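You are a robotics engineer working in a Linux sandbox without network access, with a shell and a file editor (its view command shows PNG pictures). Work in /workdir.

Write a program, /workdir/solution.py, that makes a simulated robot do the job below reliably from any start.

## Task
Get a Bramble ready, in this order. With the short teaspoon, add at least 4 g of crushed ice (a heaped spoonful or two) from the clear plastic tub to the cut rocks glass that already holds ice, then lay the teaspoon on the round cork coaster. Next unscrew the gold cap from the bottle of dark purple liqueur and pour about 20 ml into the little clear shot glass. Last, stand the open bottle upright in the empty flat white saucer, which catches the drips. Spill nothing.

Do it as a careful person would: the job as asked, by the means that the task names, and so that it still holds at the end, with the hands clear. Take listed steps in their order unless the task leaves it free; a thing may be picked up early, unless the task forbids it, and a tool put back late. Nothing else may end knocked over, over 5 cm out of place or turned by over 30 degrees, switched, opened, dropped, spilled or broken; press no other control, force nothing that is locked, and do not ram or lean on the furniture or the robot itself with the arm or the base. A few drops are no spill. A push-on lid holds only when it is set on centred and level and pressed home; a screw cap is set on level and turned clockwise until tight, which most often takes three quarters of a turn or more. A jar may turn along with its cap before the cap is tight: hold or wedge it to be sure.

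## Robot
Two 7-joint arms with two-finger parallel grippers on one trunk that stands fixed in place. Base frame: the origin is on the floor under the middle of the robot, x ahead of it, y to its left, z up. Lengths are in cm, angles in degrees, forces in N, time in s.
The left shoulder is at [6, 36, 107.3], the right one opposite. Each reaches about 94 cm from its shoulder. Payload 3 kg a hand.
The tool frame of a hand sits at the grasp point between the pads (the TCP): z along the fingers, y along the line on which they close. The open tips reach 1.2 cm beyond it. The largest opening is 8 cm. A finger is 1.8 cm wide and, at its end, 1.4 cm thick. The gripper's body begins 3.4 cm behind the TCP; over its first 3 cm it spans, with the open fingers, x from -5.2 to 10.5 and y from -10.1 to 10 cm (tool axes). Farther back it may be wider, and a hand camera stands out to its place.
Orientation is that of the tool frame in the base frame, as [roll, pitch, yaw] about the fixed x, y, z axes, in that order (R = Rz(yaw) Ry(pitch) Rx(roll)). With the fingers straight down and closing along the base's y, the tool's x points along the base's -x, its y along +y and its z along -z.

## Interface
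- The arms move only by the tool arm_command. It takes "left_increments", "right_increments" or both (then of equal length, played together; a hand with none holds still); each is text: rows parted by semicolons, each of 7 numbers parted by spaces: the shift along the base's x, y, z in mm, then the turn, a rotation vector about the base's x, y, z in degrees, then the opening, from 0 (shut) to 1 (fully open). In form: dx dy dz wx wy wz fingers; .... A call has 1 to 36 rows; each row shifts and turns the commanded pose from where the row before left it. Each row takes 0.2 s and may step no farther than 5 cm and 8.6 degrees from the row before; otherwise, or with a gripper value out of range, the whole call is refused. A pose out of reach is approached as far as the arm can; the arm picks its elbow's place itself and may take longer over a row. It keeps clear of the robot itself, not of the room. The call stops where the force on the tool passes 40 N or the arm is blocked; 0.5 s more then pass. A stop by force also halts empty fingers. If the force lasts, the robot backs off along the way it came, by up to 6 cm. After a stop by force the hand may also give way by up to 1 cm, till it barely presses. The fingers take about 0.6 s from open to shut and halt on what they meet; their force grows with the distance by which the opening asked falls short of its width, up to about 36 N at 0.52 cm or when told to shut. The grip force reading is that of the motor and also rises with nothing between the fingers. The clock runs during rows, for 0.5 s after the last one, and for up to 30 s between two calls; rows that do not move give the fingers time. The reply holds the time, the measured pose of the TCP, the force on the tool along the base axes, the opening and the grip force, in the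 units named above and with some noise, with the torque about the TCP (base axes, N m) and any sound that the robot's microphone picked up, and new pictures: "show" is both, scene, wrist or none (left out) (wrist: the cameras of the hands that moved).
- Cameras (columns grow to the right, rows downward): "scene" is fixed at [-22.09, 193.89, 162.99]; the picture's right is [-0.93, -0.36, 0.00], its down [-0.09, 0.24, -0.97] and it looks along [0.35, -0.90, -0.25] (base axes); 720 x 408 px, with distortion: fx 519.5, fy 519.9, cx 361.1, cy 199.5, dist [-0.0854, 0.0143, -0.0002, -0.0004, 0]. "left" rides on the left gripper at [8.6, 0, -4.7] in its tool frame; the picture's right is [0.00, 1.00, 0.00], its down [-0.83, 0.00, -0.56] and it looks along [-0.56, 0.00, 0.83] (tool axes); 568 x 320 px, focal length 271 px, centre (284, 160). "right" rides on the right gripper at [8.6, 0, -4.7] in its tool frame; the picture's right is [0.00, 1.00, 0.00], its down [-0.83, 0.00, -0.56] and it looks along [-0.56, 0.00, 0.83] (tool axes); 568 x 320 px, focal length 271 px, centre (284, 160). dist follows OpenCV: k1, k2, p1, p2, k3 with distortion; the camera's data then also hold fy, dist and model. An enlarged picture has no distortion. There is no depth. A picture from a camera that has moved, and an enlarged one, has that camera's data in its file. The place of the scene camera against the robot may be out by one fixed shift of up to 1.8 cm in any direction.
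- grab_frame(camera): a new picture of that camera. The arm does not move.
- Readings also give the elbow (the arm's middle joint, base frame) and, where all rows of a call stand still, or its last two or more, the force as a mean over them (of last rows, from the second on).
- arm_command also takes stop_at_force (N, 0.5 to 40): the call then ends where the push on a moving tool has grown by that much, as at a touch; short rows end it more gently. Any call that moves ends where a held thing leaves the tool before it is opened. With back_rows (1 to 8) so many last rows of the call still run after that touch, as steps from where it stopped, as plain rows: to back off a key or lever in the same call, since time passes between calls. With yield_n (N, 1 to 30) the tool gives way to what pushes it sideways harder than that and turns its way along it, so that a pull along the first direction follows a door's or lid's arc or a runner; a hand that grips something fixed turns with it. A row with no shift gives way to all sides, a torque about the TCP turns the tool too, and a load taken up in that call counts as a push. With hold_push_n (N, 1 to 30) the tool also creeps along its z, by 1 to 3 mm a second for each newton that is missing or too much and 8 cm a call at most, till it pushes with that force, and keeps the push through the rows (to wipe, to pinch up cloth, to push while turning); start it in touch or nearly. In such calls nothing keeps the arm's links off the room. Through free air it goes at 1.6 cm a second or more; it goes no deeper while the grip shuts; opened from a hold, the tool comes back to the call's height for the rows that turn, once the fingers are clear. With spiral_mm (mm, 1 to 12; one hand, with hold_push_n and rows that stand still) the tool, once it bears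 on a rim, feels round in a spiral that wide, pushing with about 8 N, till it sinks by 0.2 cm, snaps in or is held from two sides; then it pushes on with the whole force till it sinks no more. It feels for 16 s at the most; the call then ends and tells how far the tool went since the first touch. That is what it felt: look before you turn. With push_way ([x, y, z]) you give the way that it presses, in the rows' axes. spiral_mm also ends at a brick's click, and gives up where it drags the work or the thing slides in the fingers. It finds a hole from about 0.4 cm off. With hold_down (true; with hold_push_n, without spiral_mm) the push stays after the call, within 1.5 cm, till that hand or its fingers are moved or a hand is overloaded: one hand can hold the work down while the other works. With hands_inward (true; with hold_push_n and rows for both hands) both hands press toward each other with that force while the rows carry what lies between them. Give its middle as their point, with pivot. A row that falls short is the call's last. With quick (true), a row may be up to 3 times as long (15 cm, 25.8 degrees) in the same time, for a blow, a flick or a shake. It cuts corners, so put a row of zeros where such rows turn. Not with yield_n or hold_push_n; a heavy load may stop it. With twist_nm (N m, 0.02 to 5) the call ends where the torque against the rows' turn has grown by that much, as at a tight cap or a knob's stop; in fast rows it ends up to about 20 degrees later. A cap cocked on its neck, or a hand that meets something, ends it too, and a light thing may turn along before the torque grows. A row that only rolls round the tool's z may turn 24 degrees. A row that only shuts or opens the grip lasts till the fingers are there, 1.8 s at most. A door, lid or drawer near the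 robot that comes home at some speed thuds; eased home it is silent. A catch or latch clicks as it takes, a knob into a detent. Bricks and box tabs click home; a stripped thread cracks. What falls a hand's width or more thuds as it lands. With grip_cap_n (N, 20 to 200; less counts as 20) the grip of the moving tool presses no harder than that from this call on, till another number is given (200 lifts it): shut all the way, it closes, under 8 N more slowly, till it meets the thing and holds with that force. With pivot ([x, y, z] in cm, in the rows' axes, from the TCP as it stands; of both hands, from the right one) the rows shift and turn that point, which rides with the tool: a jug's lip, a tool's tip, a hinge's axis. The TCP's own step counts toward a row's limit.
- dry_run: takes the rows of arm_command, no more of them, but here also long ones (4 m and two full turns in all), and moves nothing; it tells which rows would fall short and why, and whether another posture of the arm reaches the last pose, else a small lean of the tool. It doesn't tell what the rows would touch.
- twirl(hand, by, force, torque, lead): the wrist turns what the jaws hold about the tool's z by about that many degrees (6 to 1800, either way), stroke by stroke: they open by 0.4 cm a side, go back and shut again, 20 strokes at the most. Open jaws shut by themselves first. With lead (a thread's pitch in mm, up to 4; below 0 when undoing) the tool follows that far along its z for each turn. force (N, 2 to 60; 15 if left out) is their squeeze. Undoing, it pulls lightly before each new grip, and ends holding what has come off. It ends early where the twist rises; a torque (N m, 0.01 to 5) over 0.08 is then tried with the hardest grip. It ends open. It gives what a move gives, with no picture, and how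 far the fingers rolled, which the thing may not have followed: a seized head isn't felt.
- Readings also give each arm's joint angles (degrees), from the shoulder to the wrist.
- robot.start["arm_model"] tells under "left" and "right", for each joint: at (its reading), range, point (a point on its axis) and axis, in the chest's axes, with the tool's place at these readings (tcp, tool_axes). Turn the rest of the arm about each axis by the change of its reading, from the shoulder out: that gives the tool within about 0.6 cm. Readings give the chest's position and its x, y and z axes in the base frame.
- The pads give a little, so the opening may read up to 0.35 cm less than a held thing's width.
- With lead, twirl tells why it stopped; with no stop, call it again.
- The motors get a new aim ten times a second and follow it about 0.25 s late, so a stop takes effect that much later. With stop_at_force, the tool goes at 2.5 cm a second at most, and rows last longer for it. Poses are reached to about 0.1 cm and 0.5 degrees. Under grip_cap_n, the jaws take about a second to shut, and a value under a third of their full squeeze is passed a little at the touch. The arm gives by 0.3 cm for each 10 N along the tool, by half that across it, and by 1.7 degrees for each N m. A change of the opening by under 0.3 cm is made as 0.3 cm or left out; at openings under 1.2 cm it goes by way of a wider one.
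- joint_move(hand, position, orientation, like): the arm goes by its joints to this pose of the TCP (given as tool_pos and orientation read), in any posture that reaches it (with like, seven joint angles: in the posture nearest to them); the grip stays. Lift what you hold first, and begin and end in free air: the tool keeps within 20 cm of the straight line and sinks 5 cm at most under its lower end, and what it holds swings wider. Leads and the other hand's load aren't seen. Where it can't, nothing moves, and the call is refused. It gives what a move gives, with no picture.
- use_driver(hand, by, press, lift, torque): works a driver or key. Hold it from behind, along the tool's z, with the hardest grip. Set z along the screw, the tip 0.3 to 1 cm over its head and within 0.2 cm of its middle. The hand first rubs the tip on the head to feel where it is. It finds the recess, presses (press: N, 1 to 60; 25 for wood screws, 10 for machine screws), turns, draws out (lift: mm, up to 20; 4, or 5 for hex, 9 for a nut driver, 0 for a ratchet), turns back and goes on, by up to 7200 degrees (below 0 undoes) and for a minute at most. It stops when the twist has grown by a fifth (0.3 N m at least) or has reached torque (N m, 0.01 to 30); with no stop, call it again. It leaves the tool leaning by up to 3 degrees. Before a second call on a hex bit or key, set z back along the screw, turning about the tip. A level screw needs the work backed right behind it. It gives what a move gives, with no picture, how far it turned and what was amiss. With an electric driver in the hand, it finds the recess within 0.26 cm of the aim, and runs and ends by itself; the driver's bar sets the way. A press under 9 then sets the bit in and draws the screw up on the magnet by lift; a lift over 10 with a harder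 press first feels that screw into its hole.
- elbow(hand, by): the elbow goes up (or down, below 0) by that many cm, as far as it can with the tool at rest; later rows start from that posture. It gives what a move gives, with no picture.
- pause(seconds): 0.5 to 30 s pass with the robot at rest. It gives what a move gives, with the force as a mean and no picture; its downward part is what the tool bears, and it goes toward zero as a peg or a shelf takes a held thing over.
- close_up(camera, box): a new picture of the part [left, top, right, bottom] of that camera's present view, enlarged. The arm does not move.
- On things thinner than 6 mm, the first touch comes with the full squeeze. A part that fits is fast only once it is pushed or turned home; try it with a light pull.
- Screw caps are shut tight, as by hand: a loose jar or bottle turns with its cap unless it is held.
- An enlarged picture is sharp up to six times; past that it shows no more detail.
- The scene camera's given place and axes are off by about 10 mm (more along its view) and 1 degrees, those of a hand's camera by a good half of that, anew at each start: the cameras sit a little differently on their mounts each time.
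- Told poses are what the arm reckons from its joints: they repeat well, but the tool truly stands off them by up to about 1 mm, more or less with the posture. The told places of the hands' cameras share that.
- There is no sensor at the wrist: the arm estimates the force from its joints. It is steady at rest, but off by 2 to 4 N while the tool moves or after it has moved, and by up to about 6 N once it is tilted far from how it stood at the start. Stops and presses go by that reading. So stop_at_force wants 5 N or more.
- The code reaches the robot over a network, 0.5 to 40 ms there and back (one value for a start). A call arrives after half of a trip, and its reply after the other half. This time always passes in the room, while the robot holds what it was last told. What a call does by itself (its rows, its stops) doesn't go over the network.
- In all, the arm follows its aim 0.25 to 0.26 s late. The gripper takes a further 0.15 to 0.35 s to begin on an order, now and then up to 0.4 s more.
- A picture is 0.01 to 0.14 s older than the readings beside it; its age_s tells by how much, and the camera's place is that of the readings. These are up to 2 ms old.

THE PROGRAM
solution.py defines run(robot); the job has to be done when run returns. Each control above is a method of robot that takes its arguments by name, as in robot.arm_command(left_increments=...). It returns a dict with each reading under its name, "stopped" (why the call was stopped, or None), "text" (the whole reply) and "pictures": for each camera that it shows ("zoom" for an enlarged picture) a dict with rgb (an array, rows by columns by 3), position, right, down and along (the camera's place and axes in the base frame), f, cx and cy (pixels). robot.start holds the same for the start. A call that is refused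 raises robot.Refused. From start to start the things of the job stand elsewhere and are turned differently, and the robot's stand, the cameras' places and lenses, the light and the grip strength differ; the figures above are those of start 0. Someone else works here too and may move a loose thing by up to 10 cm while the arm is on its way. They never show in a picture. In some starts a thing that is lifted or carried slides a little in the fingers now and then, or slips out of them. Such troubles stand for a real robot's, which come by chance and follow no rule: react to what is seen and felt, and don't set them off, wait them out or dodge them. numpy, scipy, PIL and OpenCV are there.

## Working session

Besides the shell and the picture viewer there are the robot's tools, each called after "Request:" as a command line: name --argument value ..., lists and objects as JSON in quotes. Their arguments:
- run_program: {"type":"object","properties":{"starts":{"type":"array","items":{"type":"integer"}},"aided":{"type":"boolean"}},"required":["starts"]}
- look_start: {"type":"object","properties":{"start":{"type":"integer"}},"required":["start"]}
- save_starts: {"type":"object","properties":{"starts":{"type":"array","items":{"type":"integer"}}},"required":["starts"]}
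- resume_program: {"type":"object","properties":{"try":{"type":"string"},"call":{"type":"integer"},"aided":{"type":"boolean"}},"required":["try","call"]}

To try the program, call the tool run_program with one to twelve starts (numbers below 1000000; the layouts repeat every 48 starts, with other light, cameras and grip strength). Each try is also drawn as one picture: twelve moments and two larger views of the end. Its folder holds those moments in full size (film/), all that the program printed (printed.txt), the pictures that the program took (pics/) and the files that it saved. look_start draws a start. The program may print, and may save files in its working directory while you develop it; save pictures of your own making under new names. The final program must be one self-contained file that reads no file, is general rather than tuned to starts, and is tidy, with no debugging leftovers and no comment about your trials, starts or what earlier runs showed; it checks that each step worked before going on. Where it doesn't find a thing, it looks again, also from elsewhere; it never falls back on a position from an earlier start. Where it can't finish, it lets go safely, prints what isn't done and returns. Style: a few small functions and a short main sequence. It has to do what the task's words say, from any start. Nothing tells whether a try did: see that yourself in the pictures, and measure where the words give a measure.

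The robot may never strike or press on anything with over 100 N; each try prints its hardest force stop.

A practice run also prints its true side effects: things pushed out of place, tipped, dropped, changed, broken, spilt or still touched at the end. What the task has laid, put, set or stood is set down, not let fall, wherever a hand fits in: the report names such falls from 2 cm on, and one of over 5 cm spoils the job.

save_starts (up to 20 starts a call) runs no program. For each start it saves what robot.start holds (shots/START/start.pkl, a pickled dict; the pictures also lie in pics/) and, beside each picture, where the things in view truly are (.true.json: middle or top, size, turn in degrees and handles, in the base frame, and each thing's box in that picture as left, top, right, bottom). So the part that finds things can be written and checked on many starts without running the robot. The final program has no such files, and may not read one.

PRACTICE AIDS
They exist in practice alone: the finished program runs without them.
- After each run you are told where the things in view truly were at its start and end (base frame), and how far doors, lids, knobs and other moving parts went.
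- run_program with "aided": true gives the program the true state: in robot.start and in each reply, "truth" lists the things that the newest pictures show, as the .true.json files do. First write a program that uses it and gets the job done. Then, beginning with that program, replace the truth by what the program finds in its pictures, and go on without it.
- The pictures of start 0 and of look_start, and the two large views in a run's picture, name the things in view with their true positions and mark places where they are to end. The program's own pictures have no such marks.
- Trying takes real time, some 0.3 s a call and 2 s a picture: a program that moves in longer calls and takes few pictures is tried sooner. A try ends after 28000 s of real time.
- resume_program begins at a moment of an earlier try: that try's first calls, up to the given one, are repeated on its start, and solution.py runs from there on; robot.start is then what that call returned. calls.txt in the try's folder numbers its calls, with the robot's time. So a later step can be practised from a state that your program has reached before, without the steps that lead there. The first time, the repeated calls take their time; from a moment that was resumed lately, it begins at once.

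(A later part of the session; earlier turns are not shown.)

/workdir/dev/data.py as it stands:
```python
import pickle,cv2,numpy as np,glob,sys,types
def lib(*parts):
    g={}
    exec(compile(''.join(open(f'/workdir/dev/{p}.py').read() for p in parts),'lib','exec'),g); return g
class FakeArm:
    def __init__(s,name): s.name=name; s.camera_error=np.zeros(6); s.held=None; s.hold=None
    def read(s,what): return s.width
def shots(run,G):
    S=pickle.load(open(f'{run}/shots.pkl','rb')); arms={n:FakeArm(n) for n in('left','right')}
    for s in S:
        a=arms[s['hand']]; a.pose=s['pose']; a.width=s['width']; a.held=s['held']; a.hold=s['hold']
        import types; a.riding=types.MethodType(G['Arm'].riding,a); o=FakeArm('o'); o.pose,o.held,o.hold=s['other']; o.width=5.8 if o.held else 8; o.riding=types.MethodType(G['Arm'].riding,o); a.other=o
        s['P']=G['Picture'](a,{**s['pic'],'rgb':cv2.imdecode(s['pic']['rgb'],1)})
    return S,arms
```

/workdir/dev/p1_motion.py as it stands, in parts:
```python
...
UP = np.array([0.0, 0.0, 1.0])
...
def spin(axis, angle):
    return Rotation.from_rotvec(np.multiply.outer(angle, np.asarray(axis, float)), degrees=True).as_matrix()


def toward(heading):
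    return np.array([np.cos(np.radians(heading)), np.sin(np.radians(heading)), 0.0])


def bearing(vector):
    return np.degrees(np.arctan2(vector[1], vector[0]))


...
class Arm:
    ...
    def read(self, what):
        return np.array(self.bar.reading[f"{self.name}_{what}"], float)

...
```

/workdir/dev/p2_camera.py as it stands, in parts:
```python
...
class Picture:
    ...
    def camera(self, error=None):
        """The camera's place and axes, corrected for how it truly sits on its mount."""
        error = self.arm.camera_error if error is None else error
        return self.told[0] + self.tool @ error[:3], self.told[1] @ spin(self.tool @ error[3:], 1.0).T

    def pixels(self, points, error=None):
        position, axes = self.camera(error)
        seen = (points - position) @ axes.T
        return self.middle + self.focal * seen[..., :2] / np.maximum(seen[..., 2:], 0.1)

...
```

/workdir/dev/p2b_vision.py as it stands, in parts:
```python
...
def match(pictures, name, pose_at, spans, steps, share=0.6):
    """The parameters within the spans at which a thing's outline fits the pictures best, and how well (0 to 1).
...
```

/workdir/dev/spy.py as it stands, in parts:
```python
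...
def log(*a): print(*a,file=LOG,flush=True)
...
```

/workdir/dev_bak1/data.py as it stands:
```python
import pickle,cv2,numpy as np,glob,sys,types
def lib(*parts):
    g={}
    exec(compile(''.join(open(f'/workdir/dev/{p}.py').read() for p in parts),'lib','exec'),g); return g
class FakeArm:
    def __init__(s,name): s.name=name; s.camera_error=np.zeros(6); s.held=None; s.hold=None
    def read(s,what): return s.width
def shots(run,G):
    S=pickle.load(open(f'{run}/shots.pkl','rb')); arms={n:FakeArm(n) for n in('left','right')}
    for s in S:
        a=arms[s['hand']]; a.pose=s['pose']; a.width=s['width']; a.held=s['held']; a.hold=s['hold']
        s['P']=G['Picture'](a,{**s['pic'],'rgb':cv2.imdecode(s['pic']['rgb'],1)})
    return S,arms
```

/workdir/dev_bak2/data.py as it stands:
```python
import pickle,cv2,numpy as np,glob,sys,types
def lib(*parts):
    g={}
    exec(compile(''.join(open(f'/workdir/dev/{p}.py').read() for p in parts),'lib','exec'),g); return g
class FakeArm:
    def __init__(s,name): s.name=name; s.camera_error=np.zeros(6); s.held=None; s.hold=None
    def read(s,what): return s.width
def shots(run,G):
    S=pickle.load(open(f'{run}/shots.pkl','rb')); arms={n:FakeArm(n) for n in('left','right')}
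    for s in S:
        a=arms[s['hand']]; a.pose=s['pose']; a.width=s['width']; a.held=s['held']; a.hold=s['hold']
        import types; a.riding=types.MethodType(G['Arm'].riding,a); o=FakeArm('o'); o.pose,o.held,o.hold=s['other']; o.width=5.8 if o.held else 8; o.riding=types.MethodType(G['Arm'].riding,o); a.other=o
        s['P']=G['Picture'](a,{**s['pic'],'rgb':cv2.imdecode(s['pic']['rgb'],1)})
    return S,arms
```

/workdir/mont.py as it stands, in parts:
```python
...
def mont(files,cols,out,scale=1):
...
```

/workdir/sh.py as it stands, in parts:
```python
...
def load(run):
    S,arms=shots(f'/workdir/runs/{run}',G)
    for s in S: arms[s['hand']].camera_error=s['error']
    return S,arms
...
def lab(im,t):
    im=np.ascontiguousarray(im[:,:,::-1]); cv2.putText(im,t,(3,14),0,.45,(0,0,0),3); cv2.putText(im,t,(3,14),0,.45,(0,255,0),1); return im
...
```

View /workdir/v/a.png

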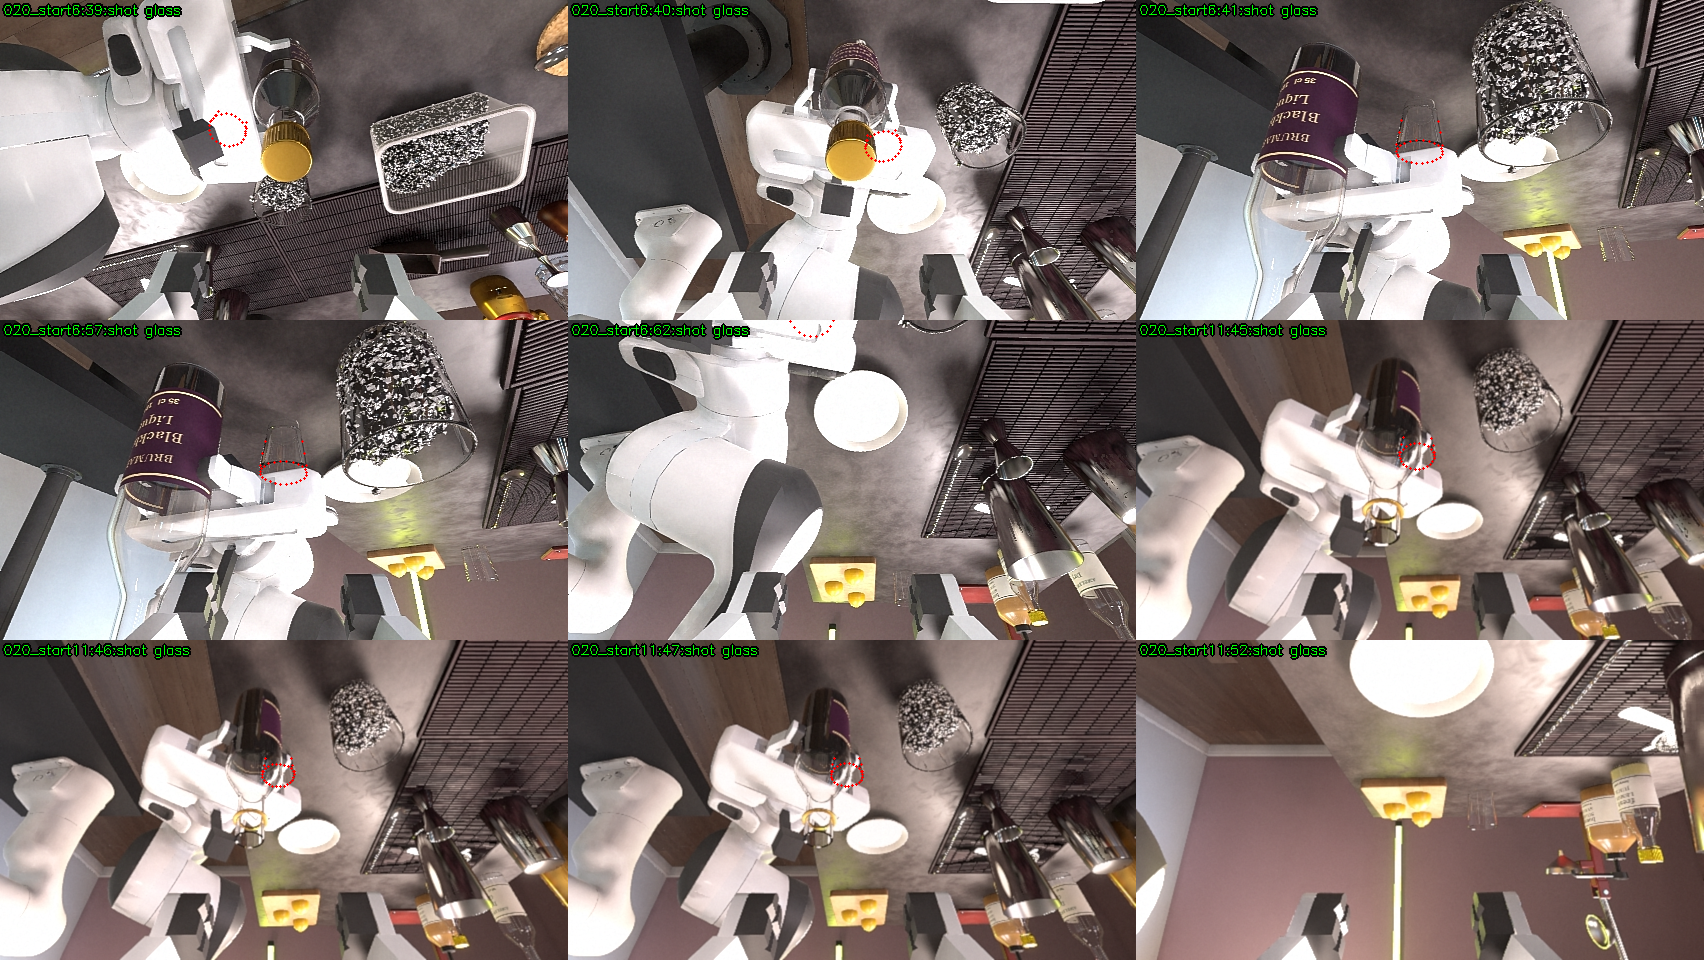

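```bash
cd /workdir && cat > t60.py <<'EOF'
from sh import *
import re
ims=[]
for run in sorted(r.split('/')[-2] for r in glob.glob('runs/0[12]*/shots.pkl')):
    if run<'018': continue
    I=re.findall(r'refit neck .* shot (\d+)',open(f'runs/{run}/log.txt').read())
    if not I: continue
    S,_=load(run); s=S[int(I[0])]; P=s['P']; P.arm.camera_error=s['error']; (p,R),_,hold=s['other']
    def pose_at(params):
        tool = R @ spin((0, 1, 0), params[:, 1])
        offsets = hold[0] + params[:, :1] * (hold[1] @ UP) + params[:, 2:] * (0, 1, 0)
        return p + (tool @ offsets[..., None])[..., 0], tool @ hold[1]
    b,sc=match([P],'neck',pose_at,(2.5,10,.1),(.15,1,.1)); b0,s0=match([P],'neck',pose_at,(.3,1,.1),(.15,1,.1))
    pos,ax=p+R@hold[0],R@hold[1]; c=pos+ax@(0,0,19); d=np.linalg.norm(c-P.camera()[0]); x,y=P.pixels(c); r=int(7*P.focal/d)
    print(run,'dist %.0f'%d,b,'%.2f'%sc,'unchanged %.2f'%s0)
    im=cv2.resize(cv2.getRectSubPix(P.rgb,(2*r,2*r),(float(x),float(y))),(320,320),interpolation=cv2.INTER_CUBIC); ims.append(lab(im,run))
mont(ims,6,'v/a.png')
EOF
python3 t60.py
```

```text
018_start0 dist 24 [-0.27  0.   -0.12] 0.69 unchanged 0.69
018_start8 dist 24 [-0.45  2.   -0.19] 0.71 unchanged 0.71
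019_start2 dist 29 [0.05 0.   0.08] 0.60 unchanged 0.60
019_start5 dist 30 [-0.07  0.67  0.19] 0.46 unchanged 0.46
019_start8 dist 25 [-0.32  1.   -0.08] 0.70 unchanged 0.70
019_start9 dist 41 [-0.1  -0.22  0.14] 0.36 unchanged 0.36
020_start1 dist 22 [-0.12  0.78 -0.19] 0.61 unchanged 0.61
020_start10 dist 41 [ 2.68 -8.22  0.19] 0.37 unchanged 0.24
020_start12 dist 31 [-0.07  1.44  0.12] 0.36 unchanged 0.36
020_start28 dist 24 [-0.28  0.67  0.07] 0.73 unchanged 0.73
020_start3 dist 22 [-0.2  -0.33 -0.13] 0.63 unchanged 0.63
020_start7 dist 22 [-0.25  0.56 -0.19] 0.45 unchanged 0.45
```

View /workdir/v/a.png

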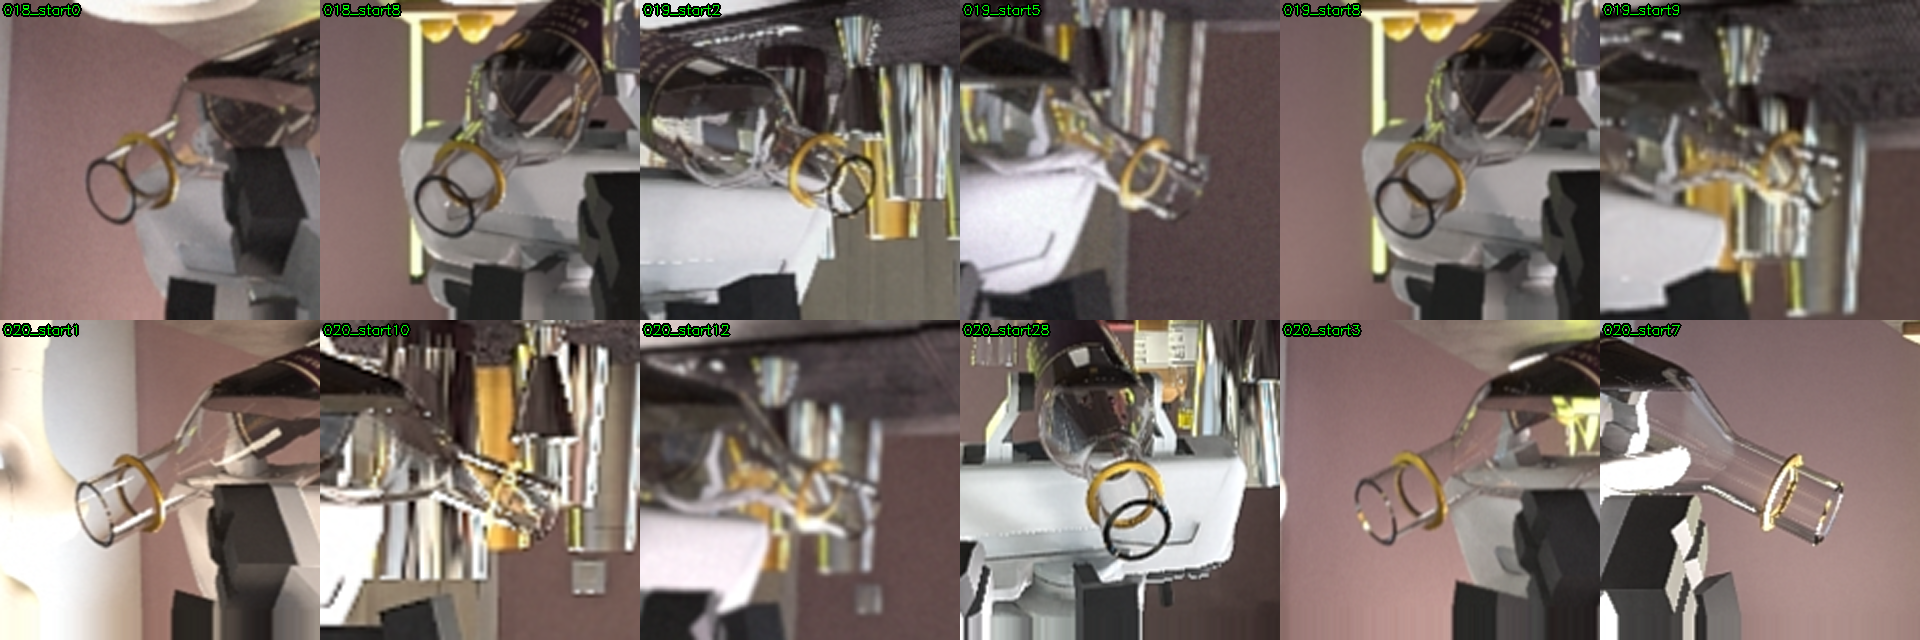

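```bash
cd /workdir && cat > t61.py <<'EOF'
from sh import *
for run in sys.argv[1:]:
    S,_=load(run); print(run); last=None
    for i,s in enumerate(S):
        if 'teaspoon' not in s['seen'] or s['kind']!='grab_frame' or i<8: continue
        t=s['truth']['teaspoon']; p,R=s['pose']; k=(tuple(t['centre']),t['yaw'],t['tilt'])
        if k==last and s['tag']!='approach': continue
        if 'take_spoon' in s['who'] and p[2]>100: continue
        last=k; c=np.array(t['centre']); lean=np.degrees(np.arctan2(R[:,2]@toward(bearing(R[:,0])),-R[2,2]))
        print('  ',i,s['tag'][:9],'t %.0f'%s['time'],c,'yaw',t['yaw'],'tilt',t['tilt'],'w',s['width'],('hold along %.1f turn %.0f lean %.0f'%((p-c)@toward(t['yaw']),(bearing(R[:,0])-t['yaw']+90)%360-90,lean)) if 'take_spoon' in s['who'] else '')
EOF
python3 t61.py 020_start10 020_start12 020_start11 020_start6 020_start1 019_start8| cut -c1-140
```

```text
020_start10
   8 find t 52 [59.3 21.4 90.7] yaw -121.0 tilt 0 w 8.0 
   13 approach t 74 [59.5 15.6 90.7] yaw -120.0 tilt 13 w 4.8 hold along -3.9 turn 180 lean 15
   16 approach t 94 [59.3 13.4 90.7] yaw -118.0 tilt 18 w 4.8 hold along -1.1 turn -4 lean 25
   17 check_spo t 102 [ 63.8  14.4 103.1] yaw -119.0 tilt 27 w 0.51 
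   18 approach t 109 [ 78.7  29.4 108.4] yaw -86.0 tilt 29 w 0.51 
   19 approach t 110 [ 78.7  28.4 106. ] yaw -85.0 tilt 46 w 0.51 
   20 approach t 124 [ 75.7  12.4 103.1] yaw -86.0 tilt 29 w 0.51 
   22 spoonfuls t 133 [ 75.7  12.2 103.2] yaw -86.0 tilt 30 w 0.51 
   23 check_spo t 135 [ 66.7  16.3 103. ] yaw -85.0 tilt 30 w 0.51 
   24 approach t 141 [ 77.5  28.9 108.6] yaw -106.0 tilt 31 w 0.51 
   25 approach t 143 [ 77.2  28.5 106. ] yaw -104.0 tilt 45 w 0.51 
   26 approach t 156 [ 74.6  12.5 103.3] yaw -70.0 tilt 91 w 0.19 
   27 spoonfuls t 156 [ 74.6  12.5 103.2] yaw -70.0 tilt 91 w 0.19 
   28 spoonfuls t 166 [ 74.5  12.7 103.4] yaw -70.0 tilt 91 w 0.19 
   29 find t 216 [61.2 -5.4 90.7] yaw -82.0 tilt 5 w 2.59 
   34 approach t 234 [61.2 -5.4 90.7] yaw -82.0 tilt 5 w 4.8 hold along -2.4 turn 181 lean 15
   36 approach t 266 [60.7 -5.3 90.7] yaw -80.0 tilt 5 w 4.8 hold along -2.3 turn 181 lean 15
   38 approach t 299 [60.6 -5.3 90.7] yaw -78.0 tilt 0 w 4.83 hold along -2.2 turn 180 lean 15
   39 find t 336 [60.7 -5.2 90.7] yaw -79.0 tilt 0 w 3.04 
   50 approach t 399 [60.7 -5.2 90.7] yaw -79.0 tilt 0 w 4.74 hold along -2.2 turn 180 lean 15
   52 approach t 432 [60.6 -5.1 90.7] yaw -78.0 tilt 5 w 4.77 hold along -2.4 turn 180 lean 15
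   54 approach t 464 [60.7 -5.1 90.7] yaw -80.0 tilt 5 w 4.83 hold along -2.2 turn 181 lean 15
   55 find t 504 [60.5 -4.9 90.7] yaw -80.0 tilt 5 w 3.01 
   59 approach t 516 [60.5 -4.9 90.7] yaw -80.0 tilt 5 w 4.83 hold along -2.1 turn 181 lean 15
   61 approach t 550 [60.5 -4.9 90.7] yaw -80.0 tilt 5 w 4.83 hold along -2.1 turn 181 lean 15
   63 approach t 583 [60.4 -4.7 90.7] yaw -80.0 tilt 5 w 4.8 hold along -2.2 turn 181 lean 15
   64 find t 624 [60.6 -4.7 90.7] yaw -80.0 tilt 5 w 3.07 
   68 approach t 636 [60.6 -4.7 90.7] yaw -80.0 tilt 5 w 4.77 hold along -2.0 turn 181 lean 15
   70 approach t 671 [60.7 -4.6 90.7] yaw -81.0 tilt 5 w 4.83 hold along -3.0 turn 0 lean 36
   71 check_spo t 679 [ 60.2  -3.6 103.1] yaw -80.0 tilt 2 w 0.64 
   72 approach t 685 [ 77.9  28.7 108.3] yaw -111.0 tilt 11 w 0.64 
   73 approach t 687 [ 77.6  27.9 105.7] yaw -110.0 tilt 41 w 0.64 
   74 approach t 700 [ 75.   12.1 102.9] yaw -80.0 tilt 2 w 0.64 
   75 spoonfuls t 700 [ 75.   12.1 103. ] yaw -80.0 tilt 2 w 0.64 
   76 spoonfuls t 710 [ 74.8  12.1 103. ] yaw -80.0 tilt 3 w 0.64 
   77 check_spo t 712 [ 63.3  13.1 102.8] yaw -80.0 tilt 2 w 0.64 
   78 approach t 717 [ 61.6  40.4 104.2] yaw -80.0 tilt 2 w 0.64 
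   79 approach t 718 [61.7 40.3 95.2] yaw -80.0 tilt 2 w 0.64 
   80 find t 726 [61.6 40.3 91.2] yaw -80.0 tilt 1 w 2.85 
   82 approach t 739 [61.6 40.3 91.2] yaw -80.0 tilt 1 w 8.0 
   83 approach t 740 [61.6 40.3 91.2] yaw -80.0 tilt 1 w 8.0 
   84 approach t 742 [61.6 40.3 91.2] yaw -80.0 tilt 1 w 8.0 
020_start12
   8 find t 51 [59.4 31.9 90.7] yaw 123.0 tilt 0 w 7.99 
   16 approach t 84 [59.6 29.6 90.7] yaw 125.0 tilt 3 w 4.81 hold along 4.3 turn -1 lean 0
   19 approach t 106 [60.1 22.8 90.7] yaw 127.0 tilt 13 w 4.81 hold along 1.1 turn 0 lean -10
   21 approach t 138 [57.8 22.8 90.7] yaw 86.0 tilt 0 w 4.75 hold along -2.4 turn 1 lean 36
   22 find t 156 [57.8 22.1 90.7] yaw 84.0 tilt 18 w 0.0 
   27 approach t 183 [57.8 22.1 90.7] yaw 84.0 tilt 18 w 4.78 hold along -2.5 turn -2 lean 36
   28 check_spo t 192 [ 60.3  23.1 103.1] yaw 84.0 tilt 22 w 0.57 
   29 approach t 198 [ 72.9  25.2 108.2] yaw 98.0 tilt 93 w 0.14 
   30 approach t 200 [ 73.   26.3 105.6] yaw 98.0 tilt 97 w 0.14 
   31 approach t 214 [ 70.5   7.5 102.7] yaw 69.0 tilt 92 w 0.14 
   33 spoonfuls t 222 [ 70.8   7.5 102.9] yaw 69.0 tilt 91 w 0.14 
   34 find t 229 [ 70.7   7.5 102.8] yaw 69.0 tilt 91 w 7.99 
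   39 find t 255 [ 70.7   7.5 102.7] yaw 69.0 tilt 91 w 7.99 
   40 find t 289 [59.4 25.9 90.7] yaw 73.0 tilt 0 w 2.54 
   45 approach t 308 [59.4 25.9 90.7] yaw 73.0 tilt 0 w 4.83 hold along -2.4 turn 2 lean 36
   46 check_spo t 317 [ 59.9  27.  103. ] yaw 74.0 tilt 1 w 0.62 
   47 approach t 323 [ 75.5  25.9 108.4] yaw 107.0 tilt 13 w 0.62 
   48 approach t 325 [ 75.5  26.4 105.4] yaw 107.0 tilt 43 w 0.59 
   49 approach t 338 [ 69.7   9.1 102.8] yaw 49.0 tilt 3 w 0.59 
   51 spoonfuls t 348 [ 70.    8.4 102.8] yaw 50.0 tilt 4 w 0.59 
   52 check_spo t 350 [ 60.8  12.4 102.8] yaw 50.0 tilt 3 w 0.59 
   53 approach t 355 [ 73.9  26.1 108.2] yaw 70.0 tilt 14 w 0.59 
   54 approach t 357 [ 74.3  26.4 105.5] yaw 69.0 tilt 44 w 0.59 
   55 approach t 372 [ 71.5   7.  102.6] yaw 70.0 tilt 7 w 0.59 
   56 spoonfuls t 372 [ 71.6   7.  102.6] yaw 70.0 tilt 7 w 0.59 
   57 spoonfuls t 380 [ 71.5   7.2 102.6] yaw 70.0 tilt 7 w 0.59 
   58 check_spo t 382 [ 62.2  14.1 102.6] yaw 70.0 tilt 9 w 0.57 
   59 approach t 390 [ 63.5  50.5 104. ] yaw -80.0 tilt 5 w 0.57 
   60 approach t 392 [63.3 50.5 94.9] yaw -80.0 tilt 5 w 0.57 
   61 find t 399 [63.1 50.4 91.2] yaw -80.0 tilt 2 w 2.78 
   63 approach t 413 [63.1 50.4 91.2] yaw -80.0 tilt 2 w 7.99 
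   64 approach t 415 [63.1 50.4 91.2] yaw -80.0 tilt 2 w 7.99 
   65 approach t 416 [63.1 50.4 91.2] yaw -80.0 tilt 2 w 7.99 
020_start11
   8 find t 50 [53.  10.8 90.7] yaw 109.0 tilt 0 w 8.01 
   14 approach t 75 [53.  10.8 90.7] yaw 109.0 tilt 0 w 4.79 hold along -2.1 turn -2 lean 36
   15 check_spo t 84 [ 57.3  11.8 103.1] yaw 108.0 tilt 1 w 0.62 
   16 approach t 92 [ 72.   24.2 108.3] yaw -90.0 tilt 13 w 0.62 
   17 approach t 94 [ 72.1  23.5 105.5] yaw -90.0 tilt 43 w 0.62 
   18 approach t 107 [ 71.1   0.7 102.8] yaw -120.0 tilt 6 w 0.59 
   20 spoonfuls t 117 [ 71.2   0.6 102.8] yaw -120.0 tilt 6 w 0.59 
   21 check_spo t 119 [ 61.6   4.4 102.6] yaw -120.0 tilt 6 w 0.59 
   22 approach t 126 [ 72.   24.  108.3] yaw -90.0 tilt 13 w 0.59 
   23 approach t 129 [ 71.9  23.4 105.5] yaw -90.0 tilt 43 w 0.59 
   24 approach t 142 [ 71.    0.3 102.9] yaw -121.0 tilt 5 w 0.59 
   26 spoonfuls t 152 [ 71.    0.4 102.9] yaw -121.0 tilt 5 w 0.59 
   27 check_spo t 154 [ 61.4   4.2 103. ] yaw -121.0 tilt 5 w 0.59 
   28 approach t 162 [ 59.9  37.8 103.9] yaw -100.0 tilt 8 w 0.56 
   29 approach t 164 [60.  37.8 94.9] yaw -100.0 tilt 8 w 0.56 
   30 find t 172 [60.  37.6 91.2] yaw -100.0 tilt 2 w 2.77 
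   32 approach t 185 [60.  37.6 91.2] yaw -100.0 tilt 2 w 8.01 
   33 approach t 186 [60.  37.6 91.2] yaw -100.0 tilt 2 w 8.01 
   34 approach t 187 [60.  37.6 91.2] yaw -100.0 tilt 2 w 8.01 
020_start6
   8 find t 51 [49.7 23.7 90.7] yaw 117.0 tilt 0 w 8.01 
   13 approach t 70 [49.7 23.7 90.7] yaw 117.0 tilt 0 w 4.8 hold along 1.0 turn 0 lean 0
   15 approach t 102 [51.8 21.  90.7] yaw 92.0 tilt 3 w 4.84 hold along 0.5 turn 3 lean 36
   18 approach t 120 [52.6 20.7 90.7] yaw 93.0 tilt 18 w 4.84 hold along -2.3 turn 0 lean 25
   19 check_spo t 128 [ 51.   21.9 103.1] yaw 96.0 tilt 17 w 0.57 
   20 approach t 137 [ 68.9  34.3 108.5] yaw -87.0 tilt 20 w 0.57 
   21 approach t 139 [ 68.8  33.7 105.8] yaw -87.0 tilt 43 w 0.57 
   22 approach t 152 [ 65.2  13.6 103.1] yaw -87.0 tilt 18 w 0.57 
   24 spoonfuls t 162 [ 65.   13.6 103.1] yaw -87.0 tilt 18 w 0.57 
   25 check_spo t 164 [ 56.9  20.4 103. ] yaw -87.0 tilt 19 w 0.57 
   26 approach t 171 [ 67.8  33.7 108.7] yaw -107.0 tilt 19 w 0.57 
   27 approach t 173 [ 67.5  32.9 106. ] yaw -107.0 tilt 38 w 0.57 
   28 approach t 187 [ 67.1  13.2 103.3] yaw -107.0 tilt 20 w 0.57 
   30 spoonfuls t 197 [ 67.3  13.2 103.3] yaw -107.0 tilt 20 w 0.57 
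   31 check_spo t 198 [ 58.5  20.2 103.3] yaw -107.0 tilt 21 w 0.55 
   32 approach t 204 [ 58.5  49.8 104.1] yaw -77.0 tilt 20 w 0.55 
   33 approach t 206 [58.3 49.9 95.2] yaw -77.0 tilt 20 w 0.57 
   34 find t 214 [58.8 49.8 91.2] yaw -76.0 tilt 13 w 2.86 
   36 approach t 227 [58.8 49.8 91.2] yaw -76.0 tilt 13 w 8.01 
   37 approach t 228 [58.8 49.8 91.2] yaw -76.0 tilt 13 w 8.01 
   38 approach t 230 [58.8 49.8 91.2] yaw -76.0 tilt 13 w 8.01 
020_start1
   8 find t 52 [50.2 23.5 90.7] yaw 144.0 tilt 0 w 8.02 
   13 approach t 70 [50.2 23.5 90.7] yaw 144.0 tilt 0 w 4.79 hold along 0.9 turn -2 lean 15
   15 approach t 103 [47.3 26.5 90.7] yaw 82.0 tilt 0 w 4.75 hold along -2.5 turn 1 lean 36
   16 check_spo t 112 [ 50.3  27.4 103.1] yaw 82.0 tilt 1 w 0.61 
   17 approach t 120 [ 69.   34.1 108.4] yaw -90.0 tilt 11 w 0.61 
   18 approach t 122 [ 69.   33.4 105.5] yaw -91.0 tilt 41 w 0.61 
   19 approach t 135 [ 64.   15.6 103. ] yaw -120.0 tilt 2 w 0.61 
   21 spoonfuls t 144 [ 63.9  15.5 103. ] yaw -120.0 tilt 2 w 0.61 
   22 check_spo t 147 [ 56.3  22.4 103. ] yaw -120.0 tilt 2 w 0.61 
   23 approach t 153 [ 67.8  33.5 108.3] yaw -110.0 tilt 12 w 0.61 
   24 approach t 156 [ 67.6  33.1 105.5] yaw -110.0 tilt 41 w 0.61 
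   25 approach t 170 [ 65.3  14.3 102.9] yaw -140.0 tilt 3 w 0.61 
   26 spoonfuls t 170 [ 65.3  14.3 103. ] yaw -140.0 tilt 3 w 0.61 
   27 spoonfuls t 179 [ 65.5  14.7 103.1] yaw -140.0 tilt 3 w 0.61 
   28 check_spo t 181 [ 57.5  21.4 102.9] yaw -140.0 tilt 2 w 0.61 
   29 approach t 188 [ 58.   49.  104.2] yaw -100.0 tilt 3 w 0.61 
   30 approach t 189 [58.  49.3 95.1] yaw -100.0 tilt 3 w 0.61 
   31 find t 197 [57.8 49.2 91.2] yaw -100.0 tilt 2 w 2.81 
   33 approach t 210 [57.8 49.2 91.2] yaw -100.0 tilt 2 w 8.02 
   34 approach t 211 [57.8 49.2 91.2] yaw -100.0 tilt 2 w 8.02 
   35 approach t 212 [57.8 49.2 91.2] yaw -100.0 tilt 2 w 8.02 
019_start8
   8 find t 57 [ 46.9 -29.2  90.7] yaw -168.0 tilt 0 w 7.99 
   13 approach t 76 [ 52.1 -26.8  90.7] yaw -169.0 tilt 18 w 4.79 hold along 4.2 turn 4 lean 25
   16 approach t 94 [ 55.9 -25.1  90.7] yaw -168.0 tilt 18 w 4.79 hold along 4.7 turn -1 lean 0
   17 find t 115 [ 55.7 -25.7  90.7] yaw -173.0 tilt 0 w 0.0 
   22 approach t 134 [ 55.7 -25.7  90.7] yaw -173.0 tilt 0 w 4.85 hold along 4.4 turn -2 lean 0
   24 approach t 167 [ 50.  -24.3  90.7] yaw -133.0 tilt 5 w 4.82 hold along -2.3 turn -1 lean 36
   25 check_spo t 176 [ 53.1 -26.  103.1] yaw -133.0 tilt 5 w 0.63 
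   26 approach t 182 [ 67.3 -33.2 108.2] yaw -115.0 tilt 15 w 0.59 
   27 approach t 184 [ 67.1 -33.9 105.7] yaw -116.0 tilt 45 w 0.59 
   28 approach t 195 [ 50.2 -41.8 102.8] yaw -115.0 tilt 6 w 0.59 
   29 spoonfuls t 195 [ 50.2 -41.7 102.8] yaw -115.0 tilt 6 w 0.59 
   30 spoonfuls t 204 [ 50.  -41.6 102.8] yaw -115.0 tilt 6 w 0.59 
   31 check_spo t 206 [ 49.6 -31.2 102.7] yaw -115.0 tilt 6 w 0.59 
   32 approach t 212 [ 68.6 -34.6 108.2] yaw -154.0 tilt 13 w 0.59 
   33 approach t 214 [ 68.2 -34.9 106. ] yaw -157.0 tilt 44 w 0.56 
   34 approach t 226 [ 52.8 -44.1 102.8] yaw -155.0 tilt 4 w 0.56 
   35 spoonfuls t 226 [ 52.9 -44.1 102.8] yaw -155.0 tilt 4 w 0.56 
   36 spoonfuls t 235 [ 52.7 -43.9 102.8] yaw -155.0 tilt 5 w 0.56 
   37 check_spo t 236 [ 52.6 -33.7 102.8] yaw -155.0 tilt 5 w 0.56 
   38 approach t 243 [ 63.4 -13.5 104.1] yaw -101.0 tilt 2 w 0.56 
   39 approach t 244 [ 63.3 -13.6  95.1] yaw -101.0 tilt 3 w 0.56 
   40 find t 252 [ 63.2 -13.7  91.2] yaw -101.0 tilt 3 w 2.74 
   42 approach t 265 [ 63.2 -13.7  91.2] yaw -101.0 tilt 3 w 7.99 
   43 approach t 266 [ 63.2 -13.7  91.2] yaw -101.0 tilt 3 w 7.99 
   44 approach t 268 [ 63.2 -13.7  91.2] yaw -101.0 tilt 3 w 7.99 
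```

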